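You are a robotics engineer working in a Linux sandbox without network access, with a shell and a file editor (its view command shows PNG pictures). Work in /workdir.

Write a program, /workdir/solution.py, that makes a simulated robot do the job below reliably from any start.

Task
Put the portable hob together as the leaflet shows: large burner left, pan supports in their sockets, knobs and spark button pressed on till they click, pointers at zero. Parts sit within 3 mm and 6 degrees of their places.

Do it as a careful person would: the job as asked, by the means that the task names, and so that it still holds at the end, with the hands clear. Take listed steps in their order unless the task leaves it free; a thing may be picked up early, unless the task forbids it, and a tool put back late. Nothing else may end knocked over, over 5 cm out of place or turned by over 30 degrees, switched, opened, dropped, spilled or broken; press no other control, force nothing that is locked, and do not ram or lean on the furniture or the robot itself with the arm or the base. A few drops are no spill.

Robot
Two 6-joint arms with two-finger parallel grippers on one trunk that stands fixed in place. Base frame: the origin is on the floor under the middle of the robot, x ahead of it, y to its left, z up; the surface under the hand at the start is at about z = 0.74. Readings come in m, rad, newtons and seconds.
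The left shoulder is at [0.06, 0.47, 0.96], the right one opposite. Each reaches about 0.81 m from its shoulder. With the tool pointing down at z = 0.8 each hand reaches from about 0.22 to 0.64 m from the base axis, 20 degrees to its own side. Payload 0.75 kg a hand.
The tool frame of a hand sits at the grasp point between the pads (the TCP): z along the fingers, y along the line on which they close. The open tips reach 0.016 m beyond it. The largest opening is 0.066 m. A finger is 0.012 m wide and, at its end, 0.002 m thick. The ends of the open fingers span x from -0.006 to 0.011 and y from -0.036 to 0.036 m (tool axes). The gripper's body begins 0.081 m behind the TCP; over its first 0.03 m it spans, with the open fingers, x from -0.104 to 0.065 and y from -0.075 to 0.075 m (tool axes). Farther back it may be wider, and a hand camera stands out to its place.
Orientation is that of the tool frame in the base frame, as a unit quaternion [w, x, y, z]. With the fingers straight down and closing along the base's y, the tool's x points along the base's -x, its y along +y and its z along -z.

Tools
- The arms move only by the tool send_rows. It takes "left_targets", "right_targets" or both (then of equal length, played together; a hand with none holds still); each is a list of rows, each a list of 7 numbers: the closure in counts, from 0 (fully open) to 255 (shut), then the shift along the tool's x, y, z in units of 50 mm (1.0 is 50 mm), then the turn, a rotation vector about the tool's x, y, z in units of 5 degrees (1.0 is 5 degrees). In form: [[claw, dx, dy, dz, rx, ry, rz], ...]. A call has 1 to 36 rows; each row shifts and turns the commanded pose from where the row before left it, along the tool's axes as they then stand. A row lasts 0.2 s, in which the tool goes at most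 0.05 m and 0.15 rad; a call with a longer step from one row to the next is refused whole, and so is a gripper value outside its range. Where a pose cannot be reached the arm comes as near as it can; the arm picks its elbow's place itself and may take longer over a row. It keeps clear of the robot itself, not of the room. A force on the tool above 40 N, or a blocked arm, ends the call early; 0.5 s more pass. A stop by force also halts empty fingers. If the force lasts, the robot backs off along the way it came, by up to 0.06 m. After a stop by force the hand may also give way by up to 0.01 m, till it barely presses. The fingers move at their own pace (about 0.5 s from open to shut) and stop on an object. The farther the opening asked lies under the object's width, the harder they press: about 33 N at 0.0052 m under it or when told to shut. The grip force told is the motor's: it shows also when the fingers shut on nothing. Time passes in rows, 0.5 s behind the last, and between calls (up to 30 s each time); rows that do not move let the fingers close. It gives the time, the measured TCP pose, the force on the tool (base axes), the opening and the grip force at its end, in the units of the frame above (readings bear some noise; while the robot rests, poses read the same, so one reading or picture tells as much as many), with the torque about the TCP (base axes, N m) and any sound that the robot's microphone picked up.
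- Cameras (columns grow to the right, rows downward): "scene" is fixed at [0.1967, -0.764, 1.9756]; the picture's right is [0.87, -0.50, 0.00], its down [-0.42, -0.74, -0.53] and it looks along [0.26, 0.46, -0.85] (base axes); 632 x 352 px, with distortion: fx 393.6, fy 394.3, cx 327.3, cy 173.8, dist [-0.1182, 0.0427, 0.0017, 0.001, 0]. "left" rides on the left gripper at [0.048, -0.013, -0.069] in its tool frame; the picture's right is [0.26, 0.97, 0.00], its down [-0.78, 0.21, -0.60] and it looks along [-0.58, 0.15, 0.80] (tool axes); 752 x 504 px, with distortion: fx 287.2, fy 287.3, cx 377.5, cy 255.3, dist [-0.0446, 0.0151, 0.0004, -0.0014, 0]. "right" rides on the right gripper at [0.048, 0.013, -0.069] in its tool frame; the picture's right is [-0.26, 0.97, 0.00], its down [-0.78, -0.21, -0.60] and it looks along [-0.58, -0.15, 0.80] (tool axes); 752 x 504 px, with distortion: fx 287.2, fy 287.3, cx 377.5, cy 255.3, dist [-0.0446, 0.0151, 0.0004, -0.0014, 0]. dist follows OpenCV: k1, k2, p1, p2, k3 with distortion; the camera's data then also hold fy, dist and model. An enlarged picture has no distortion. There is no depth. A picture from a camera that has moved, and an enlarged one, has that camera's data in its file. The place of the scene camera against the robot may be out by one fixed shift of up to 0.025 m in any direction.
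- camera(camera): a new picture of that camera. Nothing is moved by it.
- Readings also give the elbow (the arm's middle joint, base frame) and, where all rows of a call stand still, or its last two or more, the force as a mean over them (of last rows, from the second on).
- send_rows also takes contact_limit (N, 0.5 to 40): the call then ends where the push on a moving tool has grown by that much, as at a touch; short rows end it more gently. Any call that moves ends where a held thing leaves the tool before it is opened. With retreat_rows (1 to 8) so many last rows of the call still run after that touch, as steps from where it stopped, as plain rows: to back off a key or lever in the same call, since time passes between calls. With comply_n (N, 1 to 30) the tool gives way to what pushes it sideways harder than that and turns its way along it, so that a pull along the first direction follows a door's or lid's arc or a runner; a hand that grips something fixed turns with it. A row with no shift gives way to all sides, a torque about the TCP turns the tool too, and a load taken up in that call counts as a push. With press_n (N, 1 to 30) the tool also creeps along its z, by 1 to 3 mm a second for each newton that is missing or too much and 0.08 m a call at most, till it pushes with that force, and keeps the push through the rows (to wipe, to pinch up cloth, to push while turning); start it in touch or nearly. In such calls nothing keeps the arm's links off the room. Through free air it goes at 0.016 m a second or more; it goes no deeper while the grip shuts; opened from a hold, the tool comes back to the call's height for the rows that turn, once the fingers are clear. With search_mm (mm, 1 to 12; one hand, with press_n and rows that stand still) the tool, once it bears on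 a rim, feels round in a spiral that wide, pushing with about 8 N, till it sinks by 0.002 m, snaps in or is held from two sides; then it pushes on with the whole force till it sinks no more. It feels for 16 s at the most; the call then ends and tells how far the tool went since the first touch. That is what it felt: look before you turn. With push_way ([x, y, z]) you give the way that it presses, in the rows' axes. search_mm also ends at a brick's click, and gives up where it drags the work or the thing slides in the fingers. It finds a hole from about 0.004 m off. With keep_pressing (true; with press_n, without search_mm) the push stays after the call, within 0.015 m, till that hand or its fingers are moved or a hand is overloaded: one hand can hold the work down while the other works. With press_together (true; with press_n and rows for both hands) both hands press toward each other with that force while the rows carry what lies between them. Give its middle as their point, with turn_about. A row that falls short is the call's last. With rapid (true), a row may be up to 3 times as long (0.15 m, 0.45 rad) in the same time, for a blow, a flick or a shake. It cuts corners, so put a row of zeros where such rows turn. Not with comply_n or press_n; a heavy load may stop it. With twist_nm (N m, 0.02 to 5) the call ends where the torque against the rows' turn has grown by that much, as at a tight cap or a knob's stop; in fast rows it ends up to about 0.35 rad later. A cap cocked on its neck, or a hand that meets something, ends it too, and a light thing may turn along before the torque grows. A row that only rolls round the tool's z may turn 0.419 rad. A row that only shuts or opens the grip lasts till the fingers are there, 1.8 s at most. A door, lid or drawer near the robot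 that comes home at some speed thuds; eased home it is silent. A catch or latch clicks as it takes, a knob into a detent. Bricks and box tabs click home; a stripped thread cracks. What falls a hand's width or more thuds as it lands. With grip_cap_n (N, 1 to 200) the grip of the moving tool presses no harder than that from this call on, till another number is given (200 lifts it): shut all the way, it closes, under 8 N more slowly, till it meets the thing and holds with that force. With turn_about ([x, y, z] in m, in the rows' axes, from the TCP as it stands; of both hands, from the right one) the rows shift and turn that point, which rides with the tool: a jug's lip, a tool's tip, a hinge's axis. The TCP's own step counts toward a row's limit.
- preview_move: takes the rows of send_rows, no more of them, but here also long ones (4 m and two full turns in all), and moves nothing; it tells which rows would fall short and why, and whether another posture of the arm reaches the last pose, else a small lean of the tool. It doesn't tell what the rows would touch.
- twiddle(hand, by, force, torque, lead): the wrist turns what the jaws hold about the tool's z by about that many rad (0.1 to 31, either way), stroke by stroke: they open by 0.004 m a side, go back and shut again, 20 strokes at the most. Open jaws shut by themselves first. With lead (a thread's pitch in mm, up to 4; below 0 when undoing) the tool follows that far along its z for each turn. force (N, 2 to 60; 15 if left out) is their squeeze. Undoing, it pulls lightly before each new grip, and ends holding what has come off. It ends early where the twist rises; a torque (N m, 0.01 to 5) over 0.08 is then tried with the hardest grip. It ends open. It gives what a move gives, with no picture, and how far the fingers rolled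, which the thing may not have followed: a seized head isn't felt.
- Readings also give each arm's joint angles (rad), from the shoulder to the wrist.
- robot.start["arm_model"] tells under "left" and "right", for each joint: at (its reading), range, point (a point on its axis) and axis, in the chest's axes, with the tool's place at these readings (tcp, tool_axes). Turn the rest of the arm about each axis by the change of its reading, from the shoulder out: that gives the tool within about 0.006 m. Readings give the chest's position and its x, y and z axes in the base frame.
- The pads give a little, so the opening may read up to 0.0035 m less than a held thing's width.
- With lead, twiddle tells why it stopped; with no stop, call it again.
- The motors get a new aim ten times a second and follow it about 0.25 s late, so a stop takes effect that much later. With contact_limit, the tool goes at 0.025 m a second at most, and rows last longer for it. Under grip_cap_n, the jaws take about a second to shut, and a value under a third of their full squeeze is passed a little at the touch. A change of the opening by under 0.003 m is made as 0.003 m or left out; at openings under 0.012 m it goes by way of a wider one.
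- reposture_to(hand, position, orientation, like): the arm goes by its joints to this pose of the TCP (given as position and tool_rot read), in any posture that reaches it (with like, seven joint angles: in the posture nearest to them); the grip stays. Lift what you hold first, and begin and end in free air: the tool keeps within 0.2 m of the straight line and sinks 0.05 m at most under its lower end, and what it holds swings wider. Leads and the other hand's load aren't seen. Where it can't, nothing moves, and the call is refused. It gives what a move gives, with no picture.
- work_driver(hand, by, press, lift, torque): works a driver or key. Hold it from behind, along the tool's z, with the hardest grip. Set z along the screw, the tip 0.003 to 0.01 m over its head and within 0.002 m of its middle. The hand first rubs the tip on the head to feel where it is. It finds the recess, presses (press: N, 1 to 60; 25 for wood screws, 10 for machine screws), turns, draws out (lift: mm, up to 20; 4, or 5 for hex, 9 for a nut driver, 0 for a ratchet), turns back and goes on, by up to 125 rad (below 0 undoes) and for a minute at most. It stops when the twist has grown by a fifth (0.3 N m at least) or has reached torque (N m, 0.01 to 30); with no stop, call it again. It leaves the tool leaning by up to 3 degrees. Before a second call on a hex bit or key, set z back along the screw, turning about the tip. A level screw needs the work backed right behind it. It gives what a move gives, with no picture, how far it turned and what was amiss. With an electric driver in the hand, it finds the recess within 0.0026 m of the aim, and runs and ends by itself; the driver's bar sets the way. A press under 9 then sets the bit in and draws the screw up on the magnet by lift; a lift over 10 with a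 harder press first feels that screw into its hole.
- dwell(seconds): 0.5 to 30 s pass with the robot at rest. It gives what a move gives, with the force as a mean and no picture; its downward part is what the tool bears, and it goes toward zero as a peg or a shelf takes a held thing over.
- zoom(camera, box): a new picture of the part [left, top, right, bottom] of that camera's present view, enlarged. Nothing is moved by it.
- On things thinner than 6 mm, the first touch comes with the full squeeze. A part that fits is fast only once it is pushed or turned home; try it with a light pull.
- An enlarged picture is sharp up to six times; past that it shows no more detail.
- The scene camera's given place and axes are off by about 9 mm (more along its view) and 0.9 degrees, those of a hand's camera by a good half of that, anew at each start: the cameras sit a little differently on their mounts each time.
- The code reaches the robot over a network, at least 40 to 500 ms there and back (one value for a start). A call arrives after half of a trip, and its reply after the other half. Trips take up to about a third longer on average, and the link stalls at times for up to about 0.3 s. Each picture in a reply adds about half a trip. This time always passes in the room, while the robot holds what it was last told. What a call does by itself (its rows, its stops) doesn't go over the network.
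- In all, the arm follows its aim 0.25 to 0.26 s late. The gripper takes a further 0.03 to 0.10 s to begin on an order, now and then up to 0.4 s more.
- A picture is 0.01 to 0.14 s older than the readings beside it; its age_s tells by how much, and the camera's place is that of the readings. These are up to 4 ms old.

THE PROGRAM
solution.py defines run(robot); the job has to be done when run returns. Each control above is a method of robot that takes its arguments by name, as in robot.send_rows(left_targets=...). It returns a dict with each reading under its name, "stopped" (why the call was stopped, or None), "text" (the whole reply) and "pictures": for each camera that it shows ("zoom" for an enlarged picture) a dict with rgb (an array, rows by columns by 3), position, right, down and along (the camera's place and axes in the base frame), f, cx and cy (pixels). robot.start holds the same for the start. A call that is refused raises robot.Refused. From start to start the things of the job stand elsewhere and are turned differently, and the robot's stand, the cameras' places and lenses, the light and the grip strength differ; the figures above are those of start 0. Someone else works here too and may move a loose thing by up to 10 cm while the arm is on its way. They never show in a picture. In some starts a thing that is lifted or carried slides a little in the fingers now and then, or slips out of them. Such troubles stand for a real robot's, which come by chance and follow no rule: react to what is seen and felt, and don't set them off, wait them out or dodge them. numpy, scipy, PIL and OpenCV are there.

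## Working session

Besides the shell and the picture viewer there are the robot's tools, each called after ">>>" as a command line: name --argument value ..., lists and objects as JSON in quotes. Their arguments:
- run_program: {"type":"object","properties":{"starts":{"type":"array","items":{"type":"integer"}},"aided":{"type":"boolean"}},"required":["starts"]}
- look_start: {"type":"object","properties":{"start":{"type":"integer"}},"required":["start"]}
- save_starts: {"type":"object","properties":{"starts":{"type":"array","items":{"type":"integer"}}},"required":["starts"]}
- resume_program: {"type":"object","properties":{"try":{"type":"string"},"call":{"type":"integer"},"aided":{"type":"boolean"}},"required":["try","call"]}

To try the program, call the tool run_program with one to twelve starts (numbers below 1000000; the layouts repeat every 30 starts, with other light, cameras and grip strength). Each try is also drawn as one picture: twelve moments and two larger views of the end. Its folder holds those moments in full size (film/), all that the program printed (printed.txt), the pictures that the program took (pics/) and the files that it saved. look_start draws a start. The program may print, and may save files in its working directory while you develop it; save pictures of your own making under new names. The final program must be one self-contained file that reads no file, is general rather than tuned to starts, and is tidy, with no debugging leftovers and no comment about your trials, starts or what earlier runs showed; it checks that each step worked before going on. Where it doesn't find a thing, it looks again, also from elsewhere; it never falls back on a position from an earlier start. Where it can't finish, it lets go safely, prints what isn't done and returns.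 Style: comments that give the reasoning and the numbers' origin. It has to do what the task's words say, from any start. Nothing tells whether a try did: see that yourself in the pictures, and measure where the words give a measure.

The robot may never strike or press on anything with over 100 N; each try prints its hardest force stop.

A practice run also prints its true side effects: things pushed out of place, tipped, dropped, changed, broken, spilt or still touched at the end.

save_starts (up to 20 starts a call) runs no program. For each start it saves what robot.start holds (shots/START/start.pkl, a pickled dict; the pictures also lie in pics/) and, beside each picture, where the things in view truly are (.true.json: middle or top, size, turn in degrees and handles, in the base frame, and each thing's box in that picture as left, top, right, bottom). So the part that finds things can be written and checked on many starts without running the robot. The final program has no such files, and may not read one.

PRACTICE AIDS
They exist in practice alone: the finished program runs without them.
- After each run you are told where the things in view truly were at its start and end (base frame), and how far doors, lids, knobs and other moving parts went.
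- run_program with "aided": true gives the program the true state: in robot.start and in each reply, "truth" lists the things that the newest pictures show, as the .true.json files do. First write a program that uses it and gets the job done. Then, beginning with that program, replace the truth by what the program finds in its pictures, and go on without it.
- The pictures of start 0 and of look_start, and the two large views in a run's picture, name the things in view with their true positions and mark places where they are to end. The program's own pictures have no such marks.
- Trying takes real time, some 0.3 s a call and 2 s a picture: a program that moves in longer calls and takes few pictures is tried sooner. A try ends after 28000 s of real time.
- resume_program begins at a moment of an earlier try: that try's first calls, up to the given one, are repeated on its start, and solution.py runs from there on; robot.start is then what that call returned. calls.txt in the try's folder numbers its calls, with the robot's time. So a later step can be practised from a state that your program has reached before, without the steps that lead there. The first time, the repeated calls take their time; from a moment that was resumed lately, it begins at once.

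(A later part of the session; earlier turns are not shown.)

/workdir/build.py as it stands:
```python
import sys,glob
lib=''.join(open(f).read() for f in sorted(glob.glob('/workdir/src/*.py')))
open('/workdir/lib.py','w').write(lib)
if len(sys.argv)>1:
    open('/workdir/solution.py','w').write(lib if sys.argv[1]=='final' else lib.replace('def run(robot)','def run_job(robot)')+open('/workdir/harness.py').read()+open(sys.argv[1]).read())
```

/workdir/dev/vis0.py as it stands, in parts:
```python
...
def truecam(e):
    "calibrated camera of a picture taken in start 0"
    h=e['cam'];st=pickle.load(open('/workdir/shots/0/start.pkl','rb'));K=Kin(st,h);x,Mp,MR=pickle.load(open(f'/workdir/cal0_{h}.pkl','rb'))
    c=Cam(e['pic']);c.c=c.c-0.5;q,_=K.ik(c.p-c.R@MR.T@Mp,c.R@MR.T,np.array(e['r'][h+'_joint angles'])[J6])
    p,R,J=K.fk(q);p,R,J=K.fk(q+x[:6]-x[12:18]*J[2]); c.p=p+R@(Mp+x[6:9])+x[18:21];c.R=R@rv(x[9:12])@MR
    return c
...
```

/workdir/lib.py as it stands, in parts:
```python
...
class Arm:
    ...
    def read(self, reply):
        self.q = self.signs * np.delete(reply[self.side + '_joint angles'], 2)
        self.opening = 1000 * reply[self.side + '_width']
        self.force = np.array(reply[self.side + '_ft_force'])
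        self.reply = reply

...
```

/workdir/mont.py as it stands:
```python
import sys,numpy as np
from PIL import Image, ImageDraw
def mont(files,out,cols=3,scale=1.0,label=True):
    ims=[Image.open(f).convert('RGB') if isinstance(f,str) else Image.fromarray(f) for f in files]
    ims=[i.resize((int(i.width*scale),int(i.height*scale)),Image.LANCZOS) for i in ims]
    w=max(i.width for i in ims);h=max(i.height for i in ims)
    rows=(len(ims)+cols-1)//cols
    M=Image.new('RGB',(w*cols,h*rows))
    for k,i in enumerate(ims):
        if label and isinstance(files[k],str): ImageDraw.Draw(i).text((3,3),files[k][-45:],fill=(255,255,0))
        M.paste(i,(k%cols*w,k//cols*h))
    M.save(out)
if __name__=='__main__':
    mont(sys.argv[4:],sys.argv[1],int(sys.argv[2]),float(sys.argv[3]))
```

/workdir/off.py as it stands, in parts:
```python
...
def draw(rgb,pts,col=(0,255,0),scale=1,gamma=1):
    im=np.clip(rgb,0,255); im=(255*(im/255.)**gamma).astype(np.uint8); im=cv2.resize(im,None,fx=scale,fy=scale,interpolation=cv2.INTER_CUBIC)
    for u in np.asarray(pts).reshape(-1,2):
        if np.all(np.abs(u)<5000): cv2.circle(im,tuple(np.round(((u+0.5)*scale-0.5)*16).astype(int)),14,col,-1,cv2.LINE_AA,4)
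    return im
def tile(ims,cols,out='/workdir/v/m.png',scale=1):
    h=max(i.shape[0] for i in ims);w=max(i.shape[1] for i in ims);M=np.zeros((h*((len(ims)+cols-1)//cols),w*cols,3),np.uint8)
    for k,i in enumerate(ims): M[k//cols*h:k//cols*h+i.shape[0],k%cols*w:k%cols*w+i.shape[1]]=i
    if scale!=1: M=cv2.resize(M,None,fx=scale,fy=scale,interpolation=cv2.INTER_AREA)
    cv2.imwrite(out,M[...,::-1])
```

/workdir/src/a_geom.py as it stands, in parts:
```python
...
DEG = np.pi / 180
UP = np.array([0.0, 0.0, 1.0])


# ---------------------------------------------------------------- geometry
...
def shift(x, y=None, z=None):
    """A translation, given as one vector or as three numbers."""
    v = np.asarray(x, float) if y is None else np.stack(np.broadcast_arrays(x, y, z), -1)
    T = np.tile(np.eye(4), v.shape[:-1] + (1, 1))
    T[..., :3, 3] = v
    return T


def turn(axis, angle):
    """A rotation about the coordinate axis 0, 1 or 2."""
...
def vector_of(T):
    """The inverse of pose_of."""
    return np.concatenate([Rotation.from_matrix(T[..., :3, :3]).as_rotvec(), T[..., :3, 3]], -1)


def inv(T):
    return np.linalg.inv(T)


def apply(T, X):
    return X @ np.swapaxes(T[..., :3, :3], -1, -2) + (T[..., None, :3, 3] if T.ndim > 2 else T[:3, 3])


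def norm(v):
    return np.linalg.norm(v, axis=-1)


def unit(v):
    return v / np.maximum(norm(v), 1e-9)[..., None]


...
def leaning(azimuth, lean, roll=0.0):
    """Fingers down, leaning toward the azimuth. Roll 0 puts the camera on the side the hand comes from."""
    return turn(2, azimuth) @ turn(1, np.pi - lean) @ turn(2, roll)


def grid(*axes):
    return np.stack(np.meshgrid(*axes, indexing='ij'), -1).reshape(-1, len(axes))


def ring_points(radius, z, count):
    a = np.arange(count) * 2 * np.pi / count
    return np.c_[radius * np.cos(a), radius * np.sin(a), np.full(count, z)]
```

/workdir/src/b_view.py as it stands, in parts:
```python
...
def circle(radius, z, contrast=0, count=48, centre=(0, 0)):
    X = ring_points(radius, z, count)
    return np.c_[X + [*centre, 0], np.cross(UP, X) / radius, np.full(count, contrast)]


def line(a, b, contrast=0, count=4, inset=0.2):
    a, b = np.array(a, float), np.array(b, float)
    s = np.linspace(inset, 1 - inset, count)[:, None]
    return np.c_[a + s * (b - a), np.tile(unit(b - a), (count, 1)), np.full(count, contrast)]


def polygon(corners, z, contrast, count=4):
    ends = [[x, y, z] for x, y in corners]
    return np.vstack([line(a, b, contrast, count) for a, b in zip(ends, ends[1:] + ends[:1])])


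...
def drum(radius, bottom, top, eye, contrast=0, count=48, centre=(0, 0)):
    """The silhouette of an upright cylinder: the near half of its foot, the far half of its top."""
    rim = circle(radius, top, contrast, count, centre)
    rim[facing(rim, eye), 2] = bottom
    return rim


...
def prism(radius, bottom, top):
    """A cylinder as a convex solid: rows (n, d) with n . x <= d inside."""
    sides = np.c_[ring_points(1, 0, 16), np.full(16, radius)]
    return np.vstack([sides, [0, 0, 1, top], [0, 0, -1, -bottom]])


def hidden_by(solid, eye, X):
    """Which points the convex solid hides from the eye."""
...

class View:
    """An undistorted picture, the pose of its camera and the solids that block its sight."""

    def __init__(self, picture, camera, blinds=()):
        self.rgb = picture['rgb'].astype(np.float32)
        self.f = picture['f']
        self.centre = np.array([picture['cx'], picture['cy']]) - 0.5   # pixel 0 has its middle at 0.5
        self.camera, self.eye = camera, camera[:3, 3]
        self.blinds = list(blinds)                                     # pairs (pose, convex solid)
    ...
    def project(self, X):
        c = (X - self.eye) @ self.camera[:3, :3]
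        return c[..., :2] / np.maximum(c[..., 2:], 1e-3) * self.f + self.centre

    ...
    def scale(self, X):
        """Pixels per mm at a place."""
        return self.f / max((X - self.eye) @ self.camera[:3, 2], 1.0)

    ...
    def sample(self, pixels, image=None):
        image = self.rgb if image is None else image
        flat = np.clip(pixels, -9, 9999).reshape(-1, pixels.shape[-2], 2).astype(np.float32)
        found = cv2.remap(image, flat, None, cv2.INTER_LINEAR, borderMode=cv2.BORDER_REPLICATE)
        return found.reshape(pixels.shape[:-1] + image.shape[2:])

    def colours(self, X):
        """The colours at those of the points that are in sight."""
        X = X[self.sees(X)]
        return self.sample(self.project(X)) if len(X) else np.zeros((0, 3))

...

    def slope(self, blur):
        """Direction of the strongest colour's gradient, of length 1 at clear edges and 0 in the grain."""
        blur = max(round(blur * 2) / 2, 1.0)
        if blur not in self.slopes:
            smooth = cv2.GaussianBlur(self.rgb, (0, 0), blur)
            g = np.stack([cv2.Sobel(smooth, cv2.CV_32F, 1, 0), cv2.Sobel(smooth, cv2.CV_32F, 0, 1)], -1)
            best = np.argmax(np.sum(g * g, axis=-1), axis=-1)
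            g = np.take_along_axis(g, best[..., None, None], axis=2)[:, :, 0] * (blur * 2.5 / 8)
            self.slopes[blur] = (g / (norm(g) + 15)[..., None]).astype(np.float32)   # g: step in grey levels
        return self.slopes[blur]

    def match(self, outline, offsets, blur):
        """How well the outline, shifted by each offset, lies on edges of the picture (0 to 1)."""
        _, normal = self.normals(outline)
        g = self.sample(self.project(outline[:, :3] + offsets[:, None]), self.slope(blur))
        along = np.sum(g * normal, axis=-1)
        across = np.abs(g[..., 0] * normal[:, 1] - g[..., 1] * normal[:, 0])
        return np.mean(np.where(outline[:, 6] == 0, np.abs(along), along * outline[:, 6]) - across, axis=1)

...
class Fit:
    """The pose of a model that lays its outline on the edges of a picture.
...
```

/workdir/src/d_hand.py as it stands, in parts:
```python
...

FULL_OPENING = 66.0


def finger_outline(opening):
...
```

```bash
cd /workdir; cut -c1-260 runs/011_start0/log.txt
```

```text
q3
 q2   0   0   0   0   2   2   2   2   2   2   2   2   2   2   3   3   3   3   3   3   3   3   5   5
 c3   3   6   9  12  15  18  21  24  27  30  33  30  27  24  21  18  15  12   9   6   3   0  -3  -6
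 q3   4   5  12  18  21  25  25  25  32  33  39  39  37  30  25  25  23  18  16  11   7   4   0   0
 q4   0   1   0   0  -4  -4   0   0   0  -2  -4  -4  -4  -4  -4  -4   0   0   0   0   0   0   3   3
 q5  -2  -2  -3  -5  -5  -5   0   0  -3  -5  -5  -5  -2   2   5   5   2   2   2  -2   2   5   2   2
 q6   0   0   1   3   5   5   5   5   5   5   5   7   7   7   7   7   7   5  -2  -2  -2  -2  -4  -6
q5
 q2   0   0   0   0   0   0   0   0   0   0   0   0   0   2   2   2   2   2   2   2
 q3   0   0   0  -2  -2  -2   0   0   2   2   2   2   0   0   0   0   0   0  -2  -2
 q4   0   0  -2  -2  -2  -2  -5  -5  -5  -5  -5  -5  -2  -2  -2  -2  -3  -3  -5  -5
 c5   3   6   9  12  15  18  21  24  27  24  21  18  15  12   9   6   3   0  -3  -6
 q5   0   0   9   9   9   9  14  14  14  14  14  14  14  14   9   9   3   3  -2  -2
 q6   0   0   0   0   0   0  11  11  11  11  11  11   4   2   2   2   4   4   4   4
q2
 c2  10  20  22  24  26  28  30  32  34  36  38  28  18  16  14  12  10   8   6   4   2   0  -2  -4
 q2   1   7  14  14  15  15  22  22  24  28  31  31  31  31  31  29  29  29  28  28  22  22  22  17
 q3   0   0   2   2   2   2   2   2   2   2   2   2   2   0   0  -1   0   0   0   0   0   0   0   0
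 q4   0   2   3   3   2   2   2   2   2   3   3   3   3   3   3   3   3   3   3   3   3   3   3   3
 q5  -5  -9 -10 -10 -10 -14  -5  -5 -10  -9  -9  -3  -3  -3  -3  -9  -9  -9  -9  -7  -5  -5  -7  -5
 q6   0   0   0   0   0   0   0   0   0  -2  -2  -2  -2  -2  -2   0   0   0   0   0   0   0   0   0
q3 repost
 q2   0  -2  -2  -2  -3  -3  -3  -3  -3  -3  -5  -5  -5  -5  -5  -7  -7  -7  -7  -7  -7  -9  -9  -9
 c3   3   6   9  12  15  18  21  24  27  30  33  30  27  24  21  18  15  12   9   6   3   0  -3  -6
 q3   2   6   6   6  13  16  20  20  27  28  37  37  30  27  23  21  14  14  13   7   4   4  -3  -6
 q4   0   0  -1  -1  -1  -3  -3  -3  -3  -3  -3  -3  -3  -3   0   2   2  -3  -3  -3  -3  -3  -3  -3
 q5  -4  -5   0   0  -4  -2  -2  -2  -4  -4  -7  -9  -2   3   2   0   3   2   2   2   2   2   3   5
 q6   0   0   0   0   0   0   0   0   0   0   0   0   0   0  -2  -4  -4  -2  -2   3   3   3   3   3
q3 jump
 q2   0   0   0   0   0  -1   0  -1
 c3  30   0  30   0  30   0  30   0
 q3  17  -2  22   6  20   1  24   3
 q4   2   2   0   2  -2  -2   2   3
 q5  -3  -2  -5  -5  -7  -3  -2  -3
 q6   0   0   2   4   4   4  -1  -1
97.3
```

```bash
cd /workdir && P=runs/006_start0/pics; python mont.py v/m.png 3 0.68 $P/005_zoom.png $P/009_zoom.png $P/017_zoom.png $P/018_zoom.png $P/022_zoom.png $P/023_zoom.png $P/027_zoom.png $P/032_zoom.png $P/036_zoom.png $P/051_zoom.png $P/056_zoom.png $P/061_zoom.png $P/067_zoom.png $P/070_zoom.png $P/073_zoom.png
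```

```text
(no output)
```

View /workdir/v/m.png

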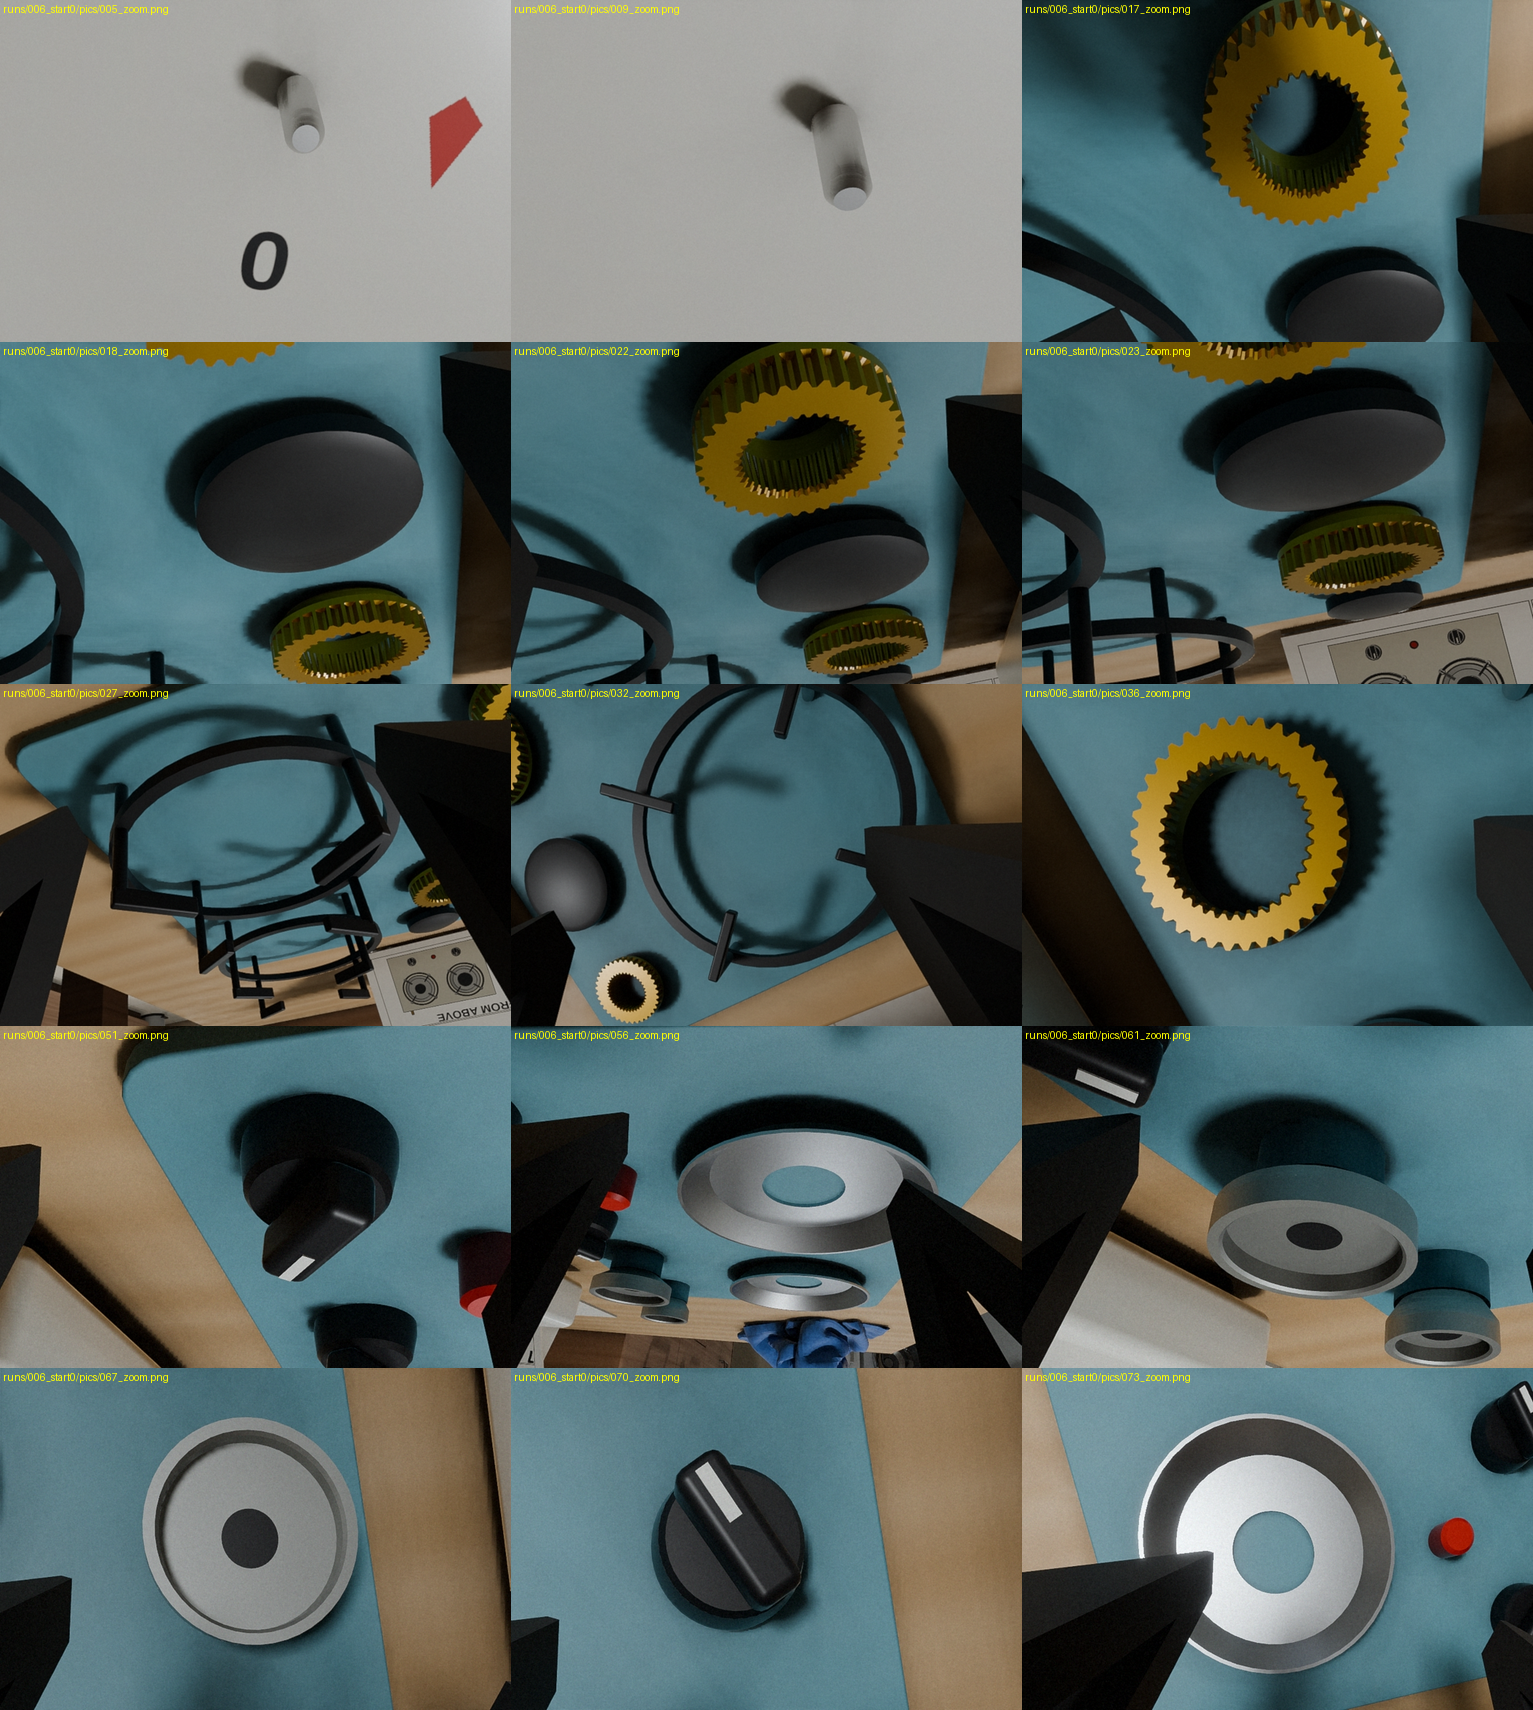

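```bash
cd /workdir && cat > src/c_parts.py <<'E'


# ---------------------------------------------------------------- the parts
# A part's frame lies in the middle of its underside, with z up.

def brightness(colours):
    return float(np.median(colours.max(axis=1))) if len(colours) else np.nan


def tint(colours):
    """The median colour over its strongest channel."""
    colour = np.median(colours, axis=0) + 4 if len(colours) else np.full(3, np.nan)
    return colour / colour.max()


def bar_outline(middle, tangent, width, height, eye):
    """Both silhouette edges of a dark level bar of rectangular section."""
    side = np.cross(tangent, UP)
    right = np.cross(tangent, eye - middle)
    corner = side * np.sign(np.sum(right * side, axis=1))[:, None] * width / 2 + UP * np.sign(right[:, 2:]) * height / 2
    return np.vstack([np.c_[middle + s * corner, tangent, np.full(len(middle), s)] for s in (1, -1)])


class Kind:
    """A sort of part. The defaults are those of a round one that is pinched across its diameter."""

    symmetry = 0          # 0: round; n: the same after 1/n of a turn
    sharpest = np.inf     # pixels per mm beyond which detail only disturbs the outline
    clicks = False        # whether it is pressed home
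    entry = 5.0           # how far above its seat it meets what guides it
    approach = -UP        # the way the fingers come in; None: along their own length

    def __init__(self, name, radius, height, grip_height):
        self.name, self.radius, self.height, self.grip_height = name, radius, height, grip_height
        self.key = radius, height                 # the circle (radius, z) by which it is first spotted
        self.width = 2 * radius                   # between the fingers when it is held
        self.opening = min(self.width + 14, FULL_OPENING)
        self.columns = np.array([[0, 0, radius, height]])
        self.solid = prism(radius + 1, 0, height + 0.5)

    def grips(self):
        """Grip poses and their costs: a leaning hand reaches farther, and with its camera on top it sees best."""
        lean, roll = grid(np.arange(10, 49, 3) * DEG, [0, np.pi]).T
        poses = shift(0, 0, self.grip_height) @ leaning(0, lean, roll)
        return poses, np.where(roll > 0, np.abs(lean - 0.4), 1 + 8 * lean)

    def hull(self):
        return np.vstack([ring_points(self.radius, self.height / 2, 12), ring_points(self.radius / 2, 0, 6)])


class Liner(Kind):
    entry, approach = 16.0, None

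    def __init__(self):
        super().__init__('drip liner', 57.5, 14.0, 7.5)
        self.key, self.width, self.opening = (56.6, 14.0), 2.0, 10.0

    def outline(self, eye):
        floor = circle(44.7, 2, 0, 64)
        rise = (eye[2] - 2) / np.maximum(np.sum(np.cross(floor[:, 3:6], UP) * (eye - floor[:, :3]), axis=1), 1e-3)
        return np.vstack([circle(57.5, 14, 0, 80), floor[rise > 1.2], circle(19.6, 2, 0, 40)])

    def plausible(self, view, T):
        return tint(view.colours(apply(T, ring_points(33, 2, 24)))).min() > 0.7

    def grips(self):
        """Too wide for the hand, it is taken by its wall, which slopes at 47 degrees, 8 mm down from the rim."""
        return shift(-51.1, 0, self.grip_height) @ leaning(0, 43.3 * DEG, np.array([1, -1]) * np.pi / 2), np.zeros(2)

    def hull(self):
        return np.vstack([ring_points(57.5, 12, 24), ring_points(45, 0, 24), ring_points(25, 0, 8)])


class Head(Kind):
    entry = 16.0

    def __init__(self, name, radius):
        super().__init__(name, radius, 33.0, 26.5)

    def outline(self, eye):
        return np.vstack([circle(self.radius, 33, 0, 64), circle(self.radius - 2.8, 33, 0, 48), circle(8, 27, 1, 32)])

    def plausible(self, view, T):
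        floor = view.colours(apply(T, ring_points(12, 27, 12)))
        return tint(floor).min() > 0.7 and brightness(view.colours(apply(T, ring_points(3, 27, 6)))) < 0.75 * brightness(floor)


class Ring(Kind):
    sharpest = 1.3        # blurs away the teeth, which are 1.7 mm deep

    def __init__(self, name, radius, bore):
        super().__init__(name, radius, 16.0, 9.0)
        self.bore, self.key = bore, (radius - 0.8, 16.0)

    def outline(self, eye):
        return np.vstack([circle(self.radius - 0.8, 16, 0, 72), circle(self.bore + 0.8, 16, 0, 48)])

    def plausible(self, view, T):
        red, green, blue = tint(view.colours(apply(T, ring_points((self.radius + self.bore) / 2, 16, 24))))
        return red > 0.95 and green > 0.5 and blue < 0.85 * green


class Cap(Kind):
    def __init__(self, name, radius):
        super().__init__(name, radius, 13.0, 7.5)
        self.key = radius, 9.5

    def outline(self, eye):
        return drum(self.radius, 5, 10.5, eye, 1, 96)

    def plausible(self, view, T):
        top = view.colours(apply(T, np.vstack([ring_points(self.radius * k, 12, 12) for k in (0.3, 0.55, 0.8)])))
        round_it = view.colours(apply(T, ring_points(self.radius + 10, 0, 24)))
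        return tint(top).min() > 0.7 and brightness(top) < brightness(round_it)


class Support(Kind):
    """Four legs on a circle of 68 mm, a hoop round them, and a prong inward from the top of each."""

    symmetry, entry = 4, 6.5

    def __init__(self):
        super().__init__('pan support', 71.0, 62.0, 53.0)
        self.key, self.width, self.opening = (68.0, 25.0), 5.0, 18.0
        prongs = np.vstack([ring_points(r, 62, 4) for r in np.linspace(39, 68, 5)])
        self.columns = np.insert(np.vstack([prongs, ring_points(68, 28, 48)]), 2, 4.0, axis=1)
        self.solid = None

    def outline(self, eye):
        hoop = circle(68, 25, 0, 72)
        hoop = hoop[np.abs(hoop[:, :2]).min(axis=1) > 8]
        bars = [bar_outline(hoop[:, :3], hoop[:, 3:6], 6, 6, eye)]
        for out in ring_points(1, 0, 4):
            prong = line(36 * out + 59 * UP, 65 * out + 59 * UP, 0, 8, 0.1)
            bars.append(bar_outline(prong[:, :3], prong[:, 3:6], 5, 6, eye))
            leg = np.vstack([line(68 * out + a * UP, 68 * out + b * UP, 0, 5, 0.1) for a, b in ((1, 20), (30, 54))])
            right = 3 * unit(np.cross(UP, eye - 68 * out))
            if eye[2] < 5 * norm((eye - 68 * out)[:2]):
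                bars += [leg + [*(s * right), 0, 0, 0, s] for s in (1, -1)]
        return np.vstack(bars)

    def plausible(self, view, T):
        hoop, inside = (brightness(view.colours(apply(T, ring_points(r, 25, 36)))) for r in (68, 57))
        return hoop < 0.85 * inside

    def grips(self):
        """By a prong, near its inner end, where the weight has the least lever."""
        lean, roll = grid(np.arange(0, 31, 5) * DEG, [0, np.pi]).T
        return shift(-44, 0, self.grip_height) @ leaning(0, lean, roll), np.abs(lean - 0.3) + 0.5 * (roll == 0)

    def hull(self):
        return np.vstack([ring_points(68, 0, 4), ring_points(70, 22, 24), ring_points(36, 56, 4)])


class Knob(Kind):
    """A round foot with a bar on top; the white pointer lies along x."""

    symmetry, clicks, entry = 1, True, 16.0

    def __init__(self):
        super().__init__('knob', 18.0, 27.0, 14.5)
        self.key, self.width, self.opening = (17.0, 7.0), 11.0, 25.0

    def outline(self, eye):
        foot = drum(17.5, 0, 10.5, eye, 1, 72)
        bar = np.array([[1, 0, 0, 18.5], [-1, 0, 0, 16], [0, 1, 0, 6.5], [0, -1, 0, 6.5], [0, 0, 1, 28], [0, 0, -1, -13]])
        pointer = polygon([(4, -1.6), (15.7, -1.6), (15.7, 1.6), (4, 1.6)], 27, -1, 6)
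        return np.vstack([foot[~hidden_by(bar, eye, foot[:, :3])], pointer])

    def plausible(self, view, T):
        foot, round_it = (brightness(view.colours(apply(T, ring_points(r, z, 16)))) for r, z in ((11, 12), (28, 0)))
        return foot < 0.7 * round_it

    def grips(self):
        """By the bar, which squares it to the hand, with the fingertips just over the foot."""
        lean, roll = grid(np.arange(-30, 31, 5) * DEG, [0, np.pi]).T
        return shift(0, 0, self.grip_height + 5 * np.abs(np.sin(lean))) @ leaning(0, lean, roll), 2 * np.abs(lean)


class Button(Kind):
    clicks, entry = True, 16.0

    def __init__(self):
        super().__init__('spark button', 9.0, 18.0, 9.0)
        self.key = 9.0, 10.0

    def outline(self, eye):
        return drum(9, 0, 16, eye, 0, 48)

    def plausible(self, view, T):
        red, green, blue = tint(view.colours(apply(T, ring_points(3, 14, 8))))
        return red > 0.95 and max(green, blue) < 0.55

    def grips(self):
        lean, roll = grid(np.arange(0, 41, 5) * DEG, [0, np.pi]).T
        return shift(0, 0, self.grip_height) @ leaning(0, lean, roll), lean + 0.5 * (roll == 0)


def locate(view, kind, start, span, tilt=0.008, depth=3.0):
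    """Fit a part in a picture, up to span mm to the side of where it is thought to be."""
    view = view.reduced(kind.sharpest / view.scale(start[:3, 3]))
    heading = 0.08 if kind.symmetry else 1e-4
    return Fit(view, kind.outline, start, [tilt, tilt, heading, span, span, depth], (span, span, min(span, 2 * depth)))


def headings(view, kind, T):
    """The pose turned so that a knob's pointer or a support's prongs lie on those in the picture."""
    if not kind.symmetry:
        return T
    mark = np.array([[7, 0, 27], [10, 0, 27], [13, 0, 27]] if kind.symmetry == 1 else
                    np.vstack([ring_points(r, 60, 4) for r in range(40, 68, 4)]), float)
    turned = T @ turn(2, np.arange(0, 2 * np.pi / kind.symmetry, 1.5 * DEG))
    light = view.sample(view.project(apply(turned, mark))).max(axis=-1).mean(axis=-1)
    light = ndimage.gaussian_filter1d(light, 2, mode='wrap')
    return turned[np.argmax(light) if kind.symmetry == 1 else np.argmin(light)]


def spot(view, kind, level):
    """All parts of a kind that stand upright at that level: circles of the right size, then checked closely."""
    radius, height = kind.key
    cell, half = 1.5, 280                # the picture is laid flat on the circle's level, 840 mm square
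    steps = cell * np.arange(-half, half)
    plane = grid(view.eye[0] + steps, view.eye[1] + steps, [level + height])
    pixels = view.project(plane).reshape(2 * half, 2 * half, 2)
    inside = np.all((pixels > 0) & (pixels < view.rgb.shape[1::-1]), axis=-1)
    gy, gx = np.moveaxis(slope_of(view.sample(pixels), 1.5) * inside[..., None], -1, 0)
    doubled = (gx + 1j * gy) ** 2 / (np.hypot(gx, gy) + 1e-6)     # doubling the angle drops the edge's sign
    reach = np.arange(-int(radius / cell) - 4, int(radius / cell) + 5) * cell
    offset = reach[:, None] + 1j * reach
    bands = (radius - 3.5, radius + 3.5) if kind.symmetry == 4 else (radius,)
    kernel = sum(np.exp(-((np.abs(offset) - band) / 1.5) ** 2) for band in bands)
    kernel = kernel / kernel.sum() * np.exp(2j * np.angle(offset))
    score = sum(cv2.filter2D(np.float32(part(doubled)), -1, np.float32(part(kernel))) for part in (np.real, np.imag))
    peaks = np.flatnonzero((score > 0.22) & (score == ndimage.maximum_filter(score, int(radius / cell) | 1)))
    fits = []
    for peak in peaks[np.argsort(-score.ravel()[peaks])][:12]:
        T = shift(plane[peak] - height * UP)
        if kind.plausible(view, T):
            fit = locate(view, kind, headings(view, kind, T), 4)
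            fit = locate(view, kind, headings(view, kind, fit.pose), 2) if kind.symmetry else fit
            whole = len(kind.outline(apply(inv(fit.pose), view.eye)))
            if fit.support > 0.65 and fit.count > 0.45 * whole and kind.plausible(view, fit.pose):
                fits.append(fit)
    return fits
E
python - <<'E'
s=open('/workdir/src/b_view.py').read()
old=s[s.index("    def slope(self, blur):"):s.index("    def match(")]
new='''    def reduced(self, factor):
        """The same view, blurred and shrunk by a factor below 1."""
        if factor >= 1:
            return self
        rgb = cv2.GaussianBlur(self.rgb, (0, 0), 1 / factor)
        rgb = cv2.warpAffine(rgb, np.diag([factor, factor, 0])[:2], tuple(int(n * factor) for n in rgb.shape[1::-1]))
        cx, cy = self.centre * factor + 0.5
        return View({'rgb': rgb, 'f': self.f * factor, 'cx': cx, 'cy': cy}, self.camera, self.blinds)

    def slope(self, blur):
        blur = max(round(blur * 2) / 2, 1.0)
        if blur not in self.slopes:
            self.slopes[blur] = slope_of(self.rgb, blur)
        return self.slopes[blur]

'''
s=s.replace(old,new)
s=s.replace('''class View:''','''def slope_of(rgb, blur):
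    """The gradient of the colour that changes most, scaled to length 1 at clear edges and 0 in the grain."""
    smooth = cv2.GaussianBlur(rgb, (0, 0), blur)
    g = np.stack([cv2.Sobel(smooth, cv2.CV_32F, 1, 0), cv2.Sobel(smooth, cv2.CV_32F, 0, 1)], -1)
    best = np.argmax(np.sum(g * g, axis=-1), axis=-1)
    step = np.take_along_axis(g, best[..., None, None], axis=2)[:, :, 0] * (blur * 2.5 / 8)    # in grey levels
    return np.float32(step / (norm(step) + 15)[..., None])


class View:''')
open('/workdir/src/b_view.py','w').write(s)
s=open('/workdir/src/d_hand.py').read().replace("FULL_OPENING = 66.0\n\n","");open('/workdir/src/d_hand.py','w').write(s)
s=open('/workdir/src/a_geom.py').read().replace("UP = np.array([0.0, 0.0, 1.0])\n","UP = np.array([0.0, 0.0, 1.0])\nFULL_OPENING = 66.0\n");open('/workdir/src/a_geom.py','w').write(s)
E
python build.py; cat > t.py <<'E'
from off import *
import sys,time; sys.path.insert(0,'dev'); import vis0
K=[Liner(),Head('lh',29),Head('sh',22),Ring('lr',29,19),Ring('sr',22,12),Cap('lc',29),Cap('sc',22),Support(),Knob(),Button()]
A=[e for e in pickle.load(open('runs/006_start0/log.pkl','rb')) if e['kind']=='pic' and e['box'] is not None]
ims=[]
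for i,e in enumerate(A):
    if i not in (10,11,12,13,21,22,23,24,14): continue
    c=vis0.truecam(e);C=shift(c.p*1e3);C[:3,:3]=c.R;v=View(e['pic'],C);pts=[]
    t=time.time()
    for k in K:
        for f in spot(v,k,746):
            print(i,k.name,round(f.support,2),f.count,vector_of(f.pose)[3:],vector_of(f.pose)[:3]/DEG);pts+=list(v.project(f.outline()[:,:3]))
    ims.append(draw(v.rgb,pts,gamma=.7))
print(time.time()-t)
tile(ims,3,scale=.68)
E
python t.py
```

```text
10 lr 0.7 84 [ 572.09 -358.76  746.79] [ 0.08  0.06 -0.  ]
14 knob 0.81 29 [491.69 160.76 750.72] [  -0.22   -0.2  -103.49]
21 drip liner 0.92 169 [458.29 289.26 746.52] [ 0.09 -0.01  0.  ]
21 knob 0.78 42 [501.15 163.66 749.9 ] [-0.04 -0.04 27.87]
21 spark button 1.0 48 [454.   198.26 743.53] [-0.02 -0.11 -0.  ]
2.7444400787353516
```

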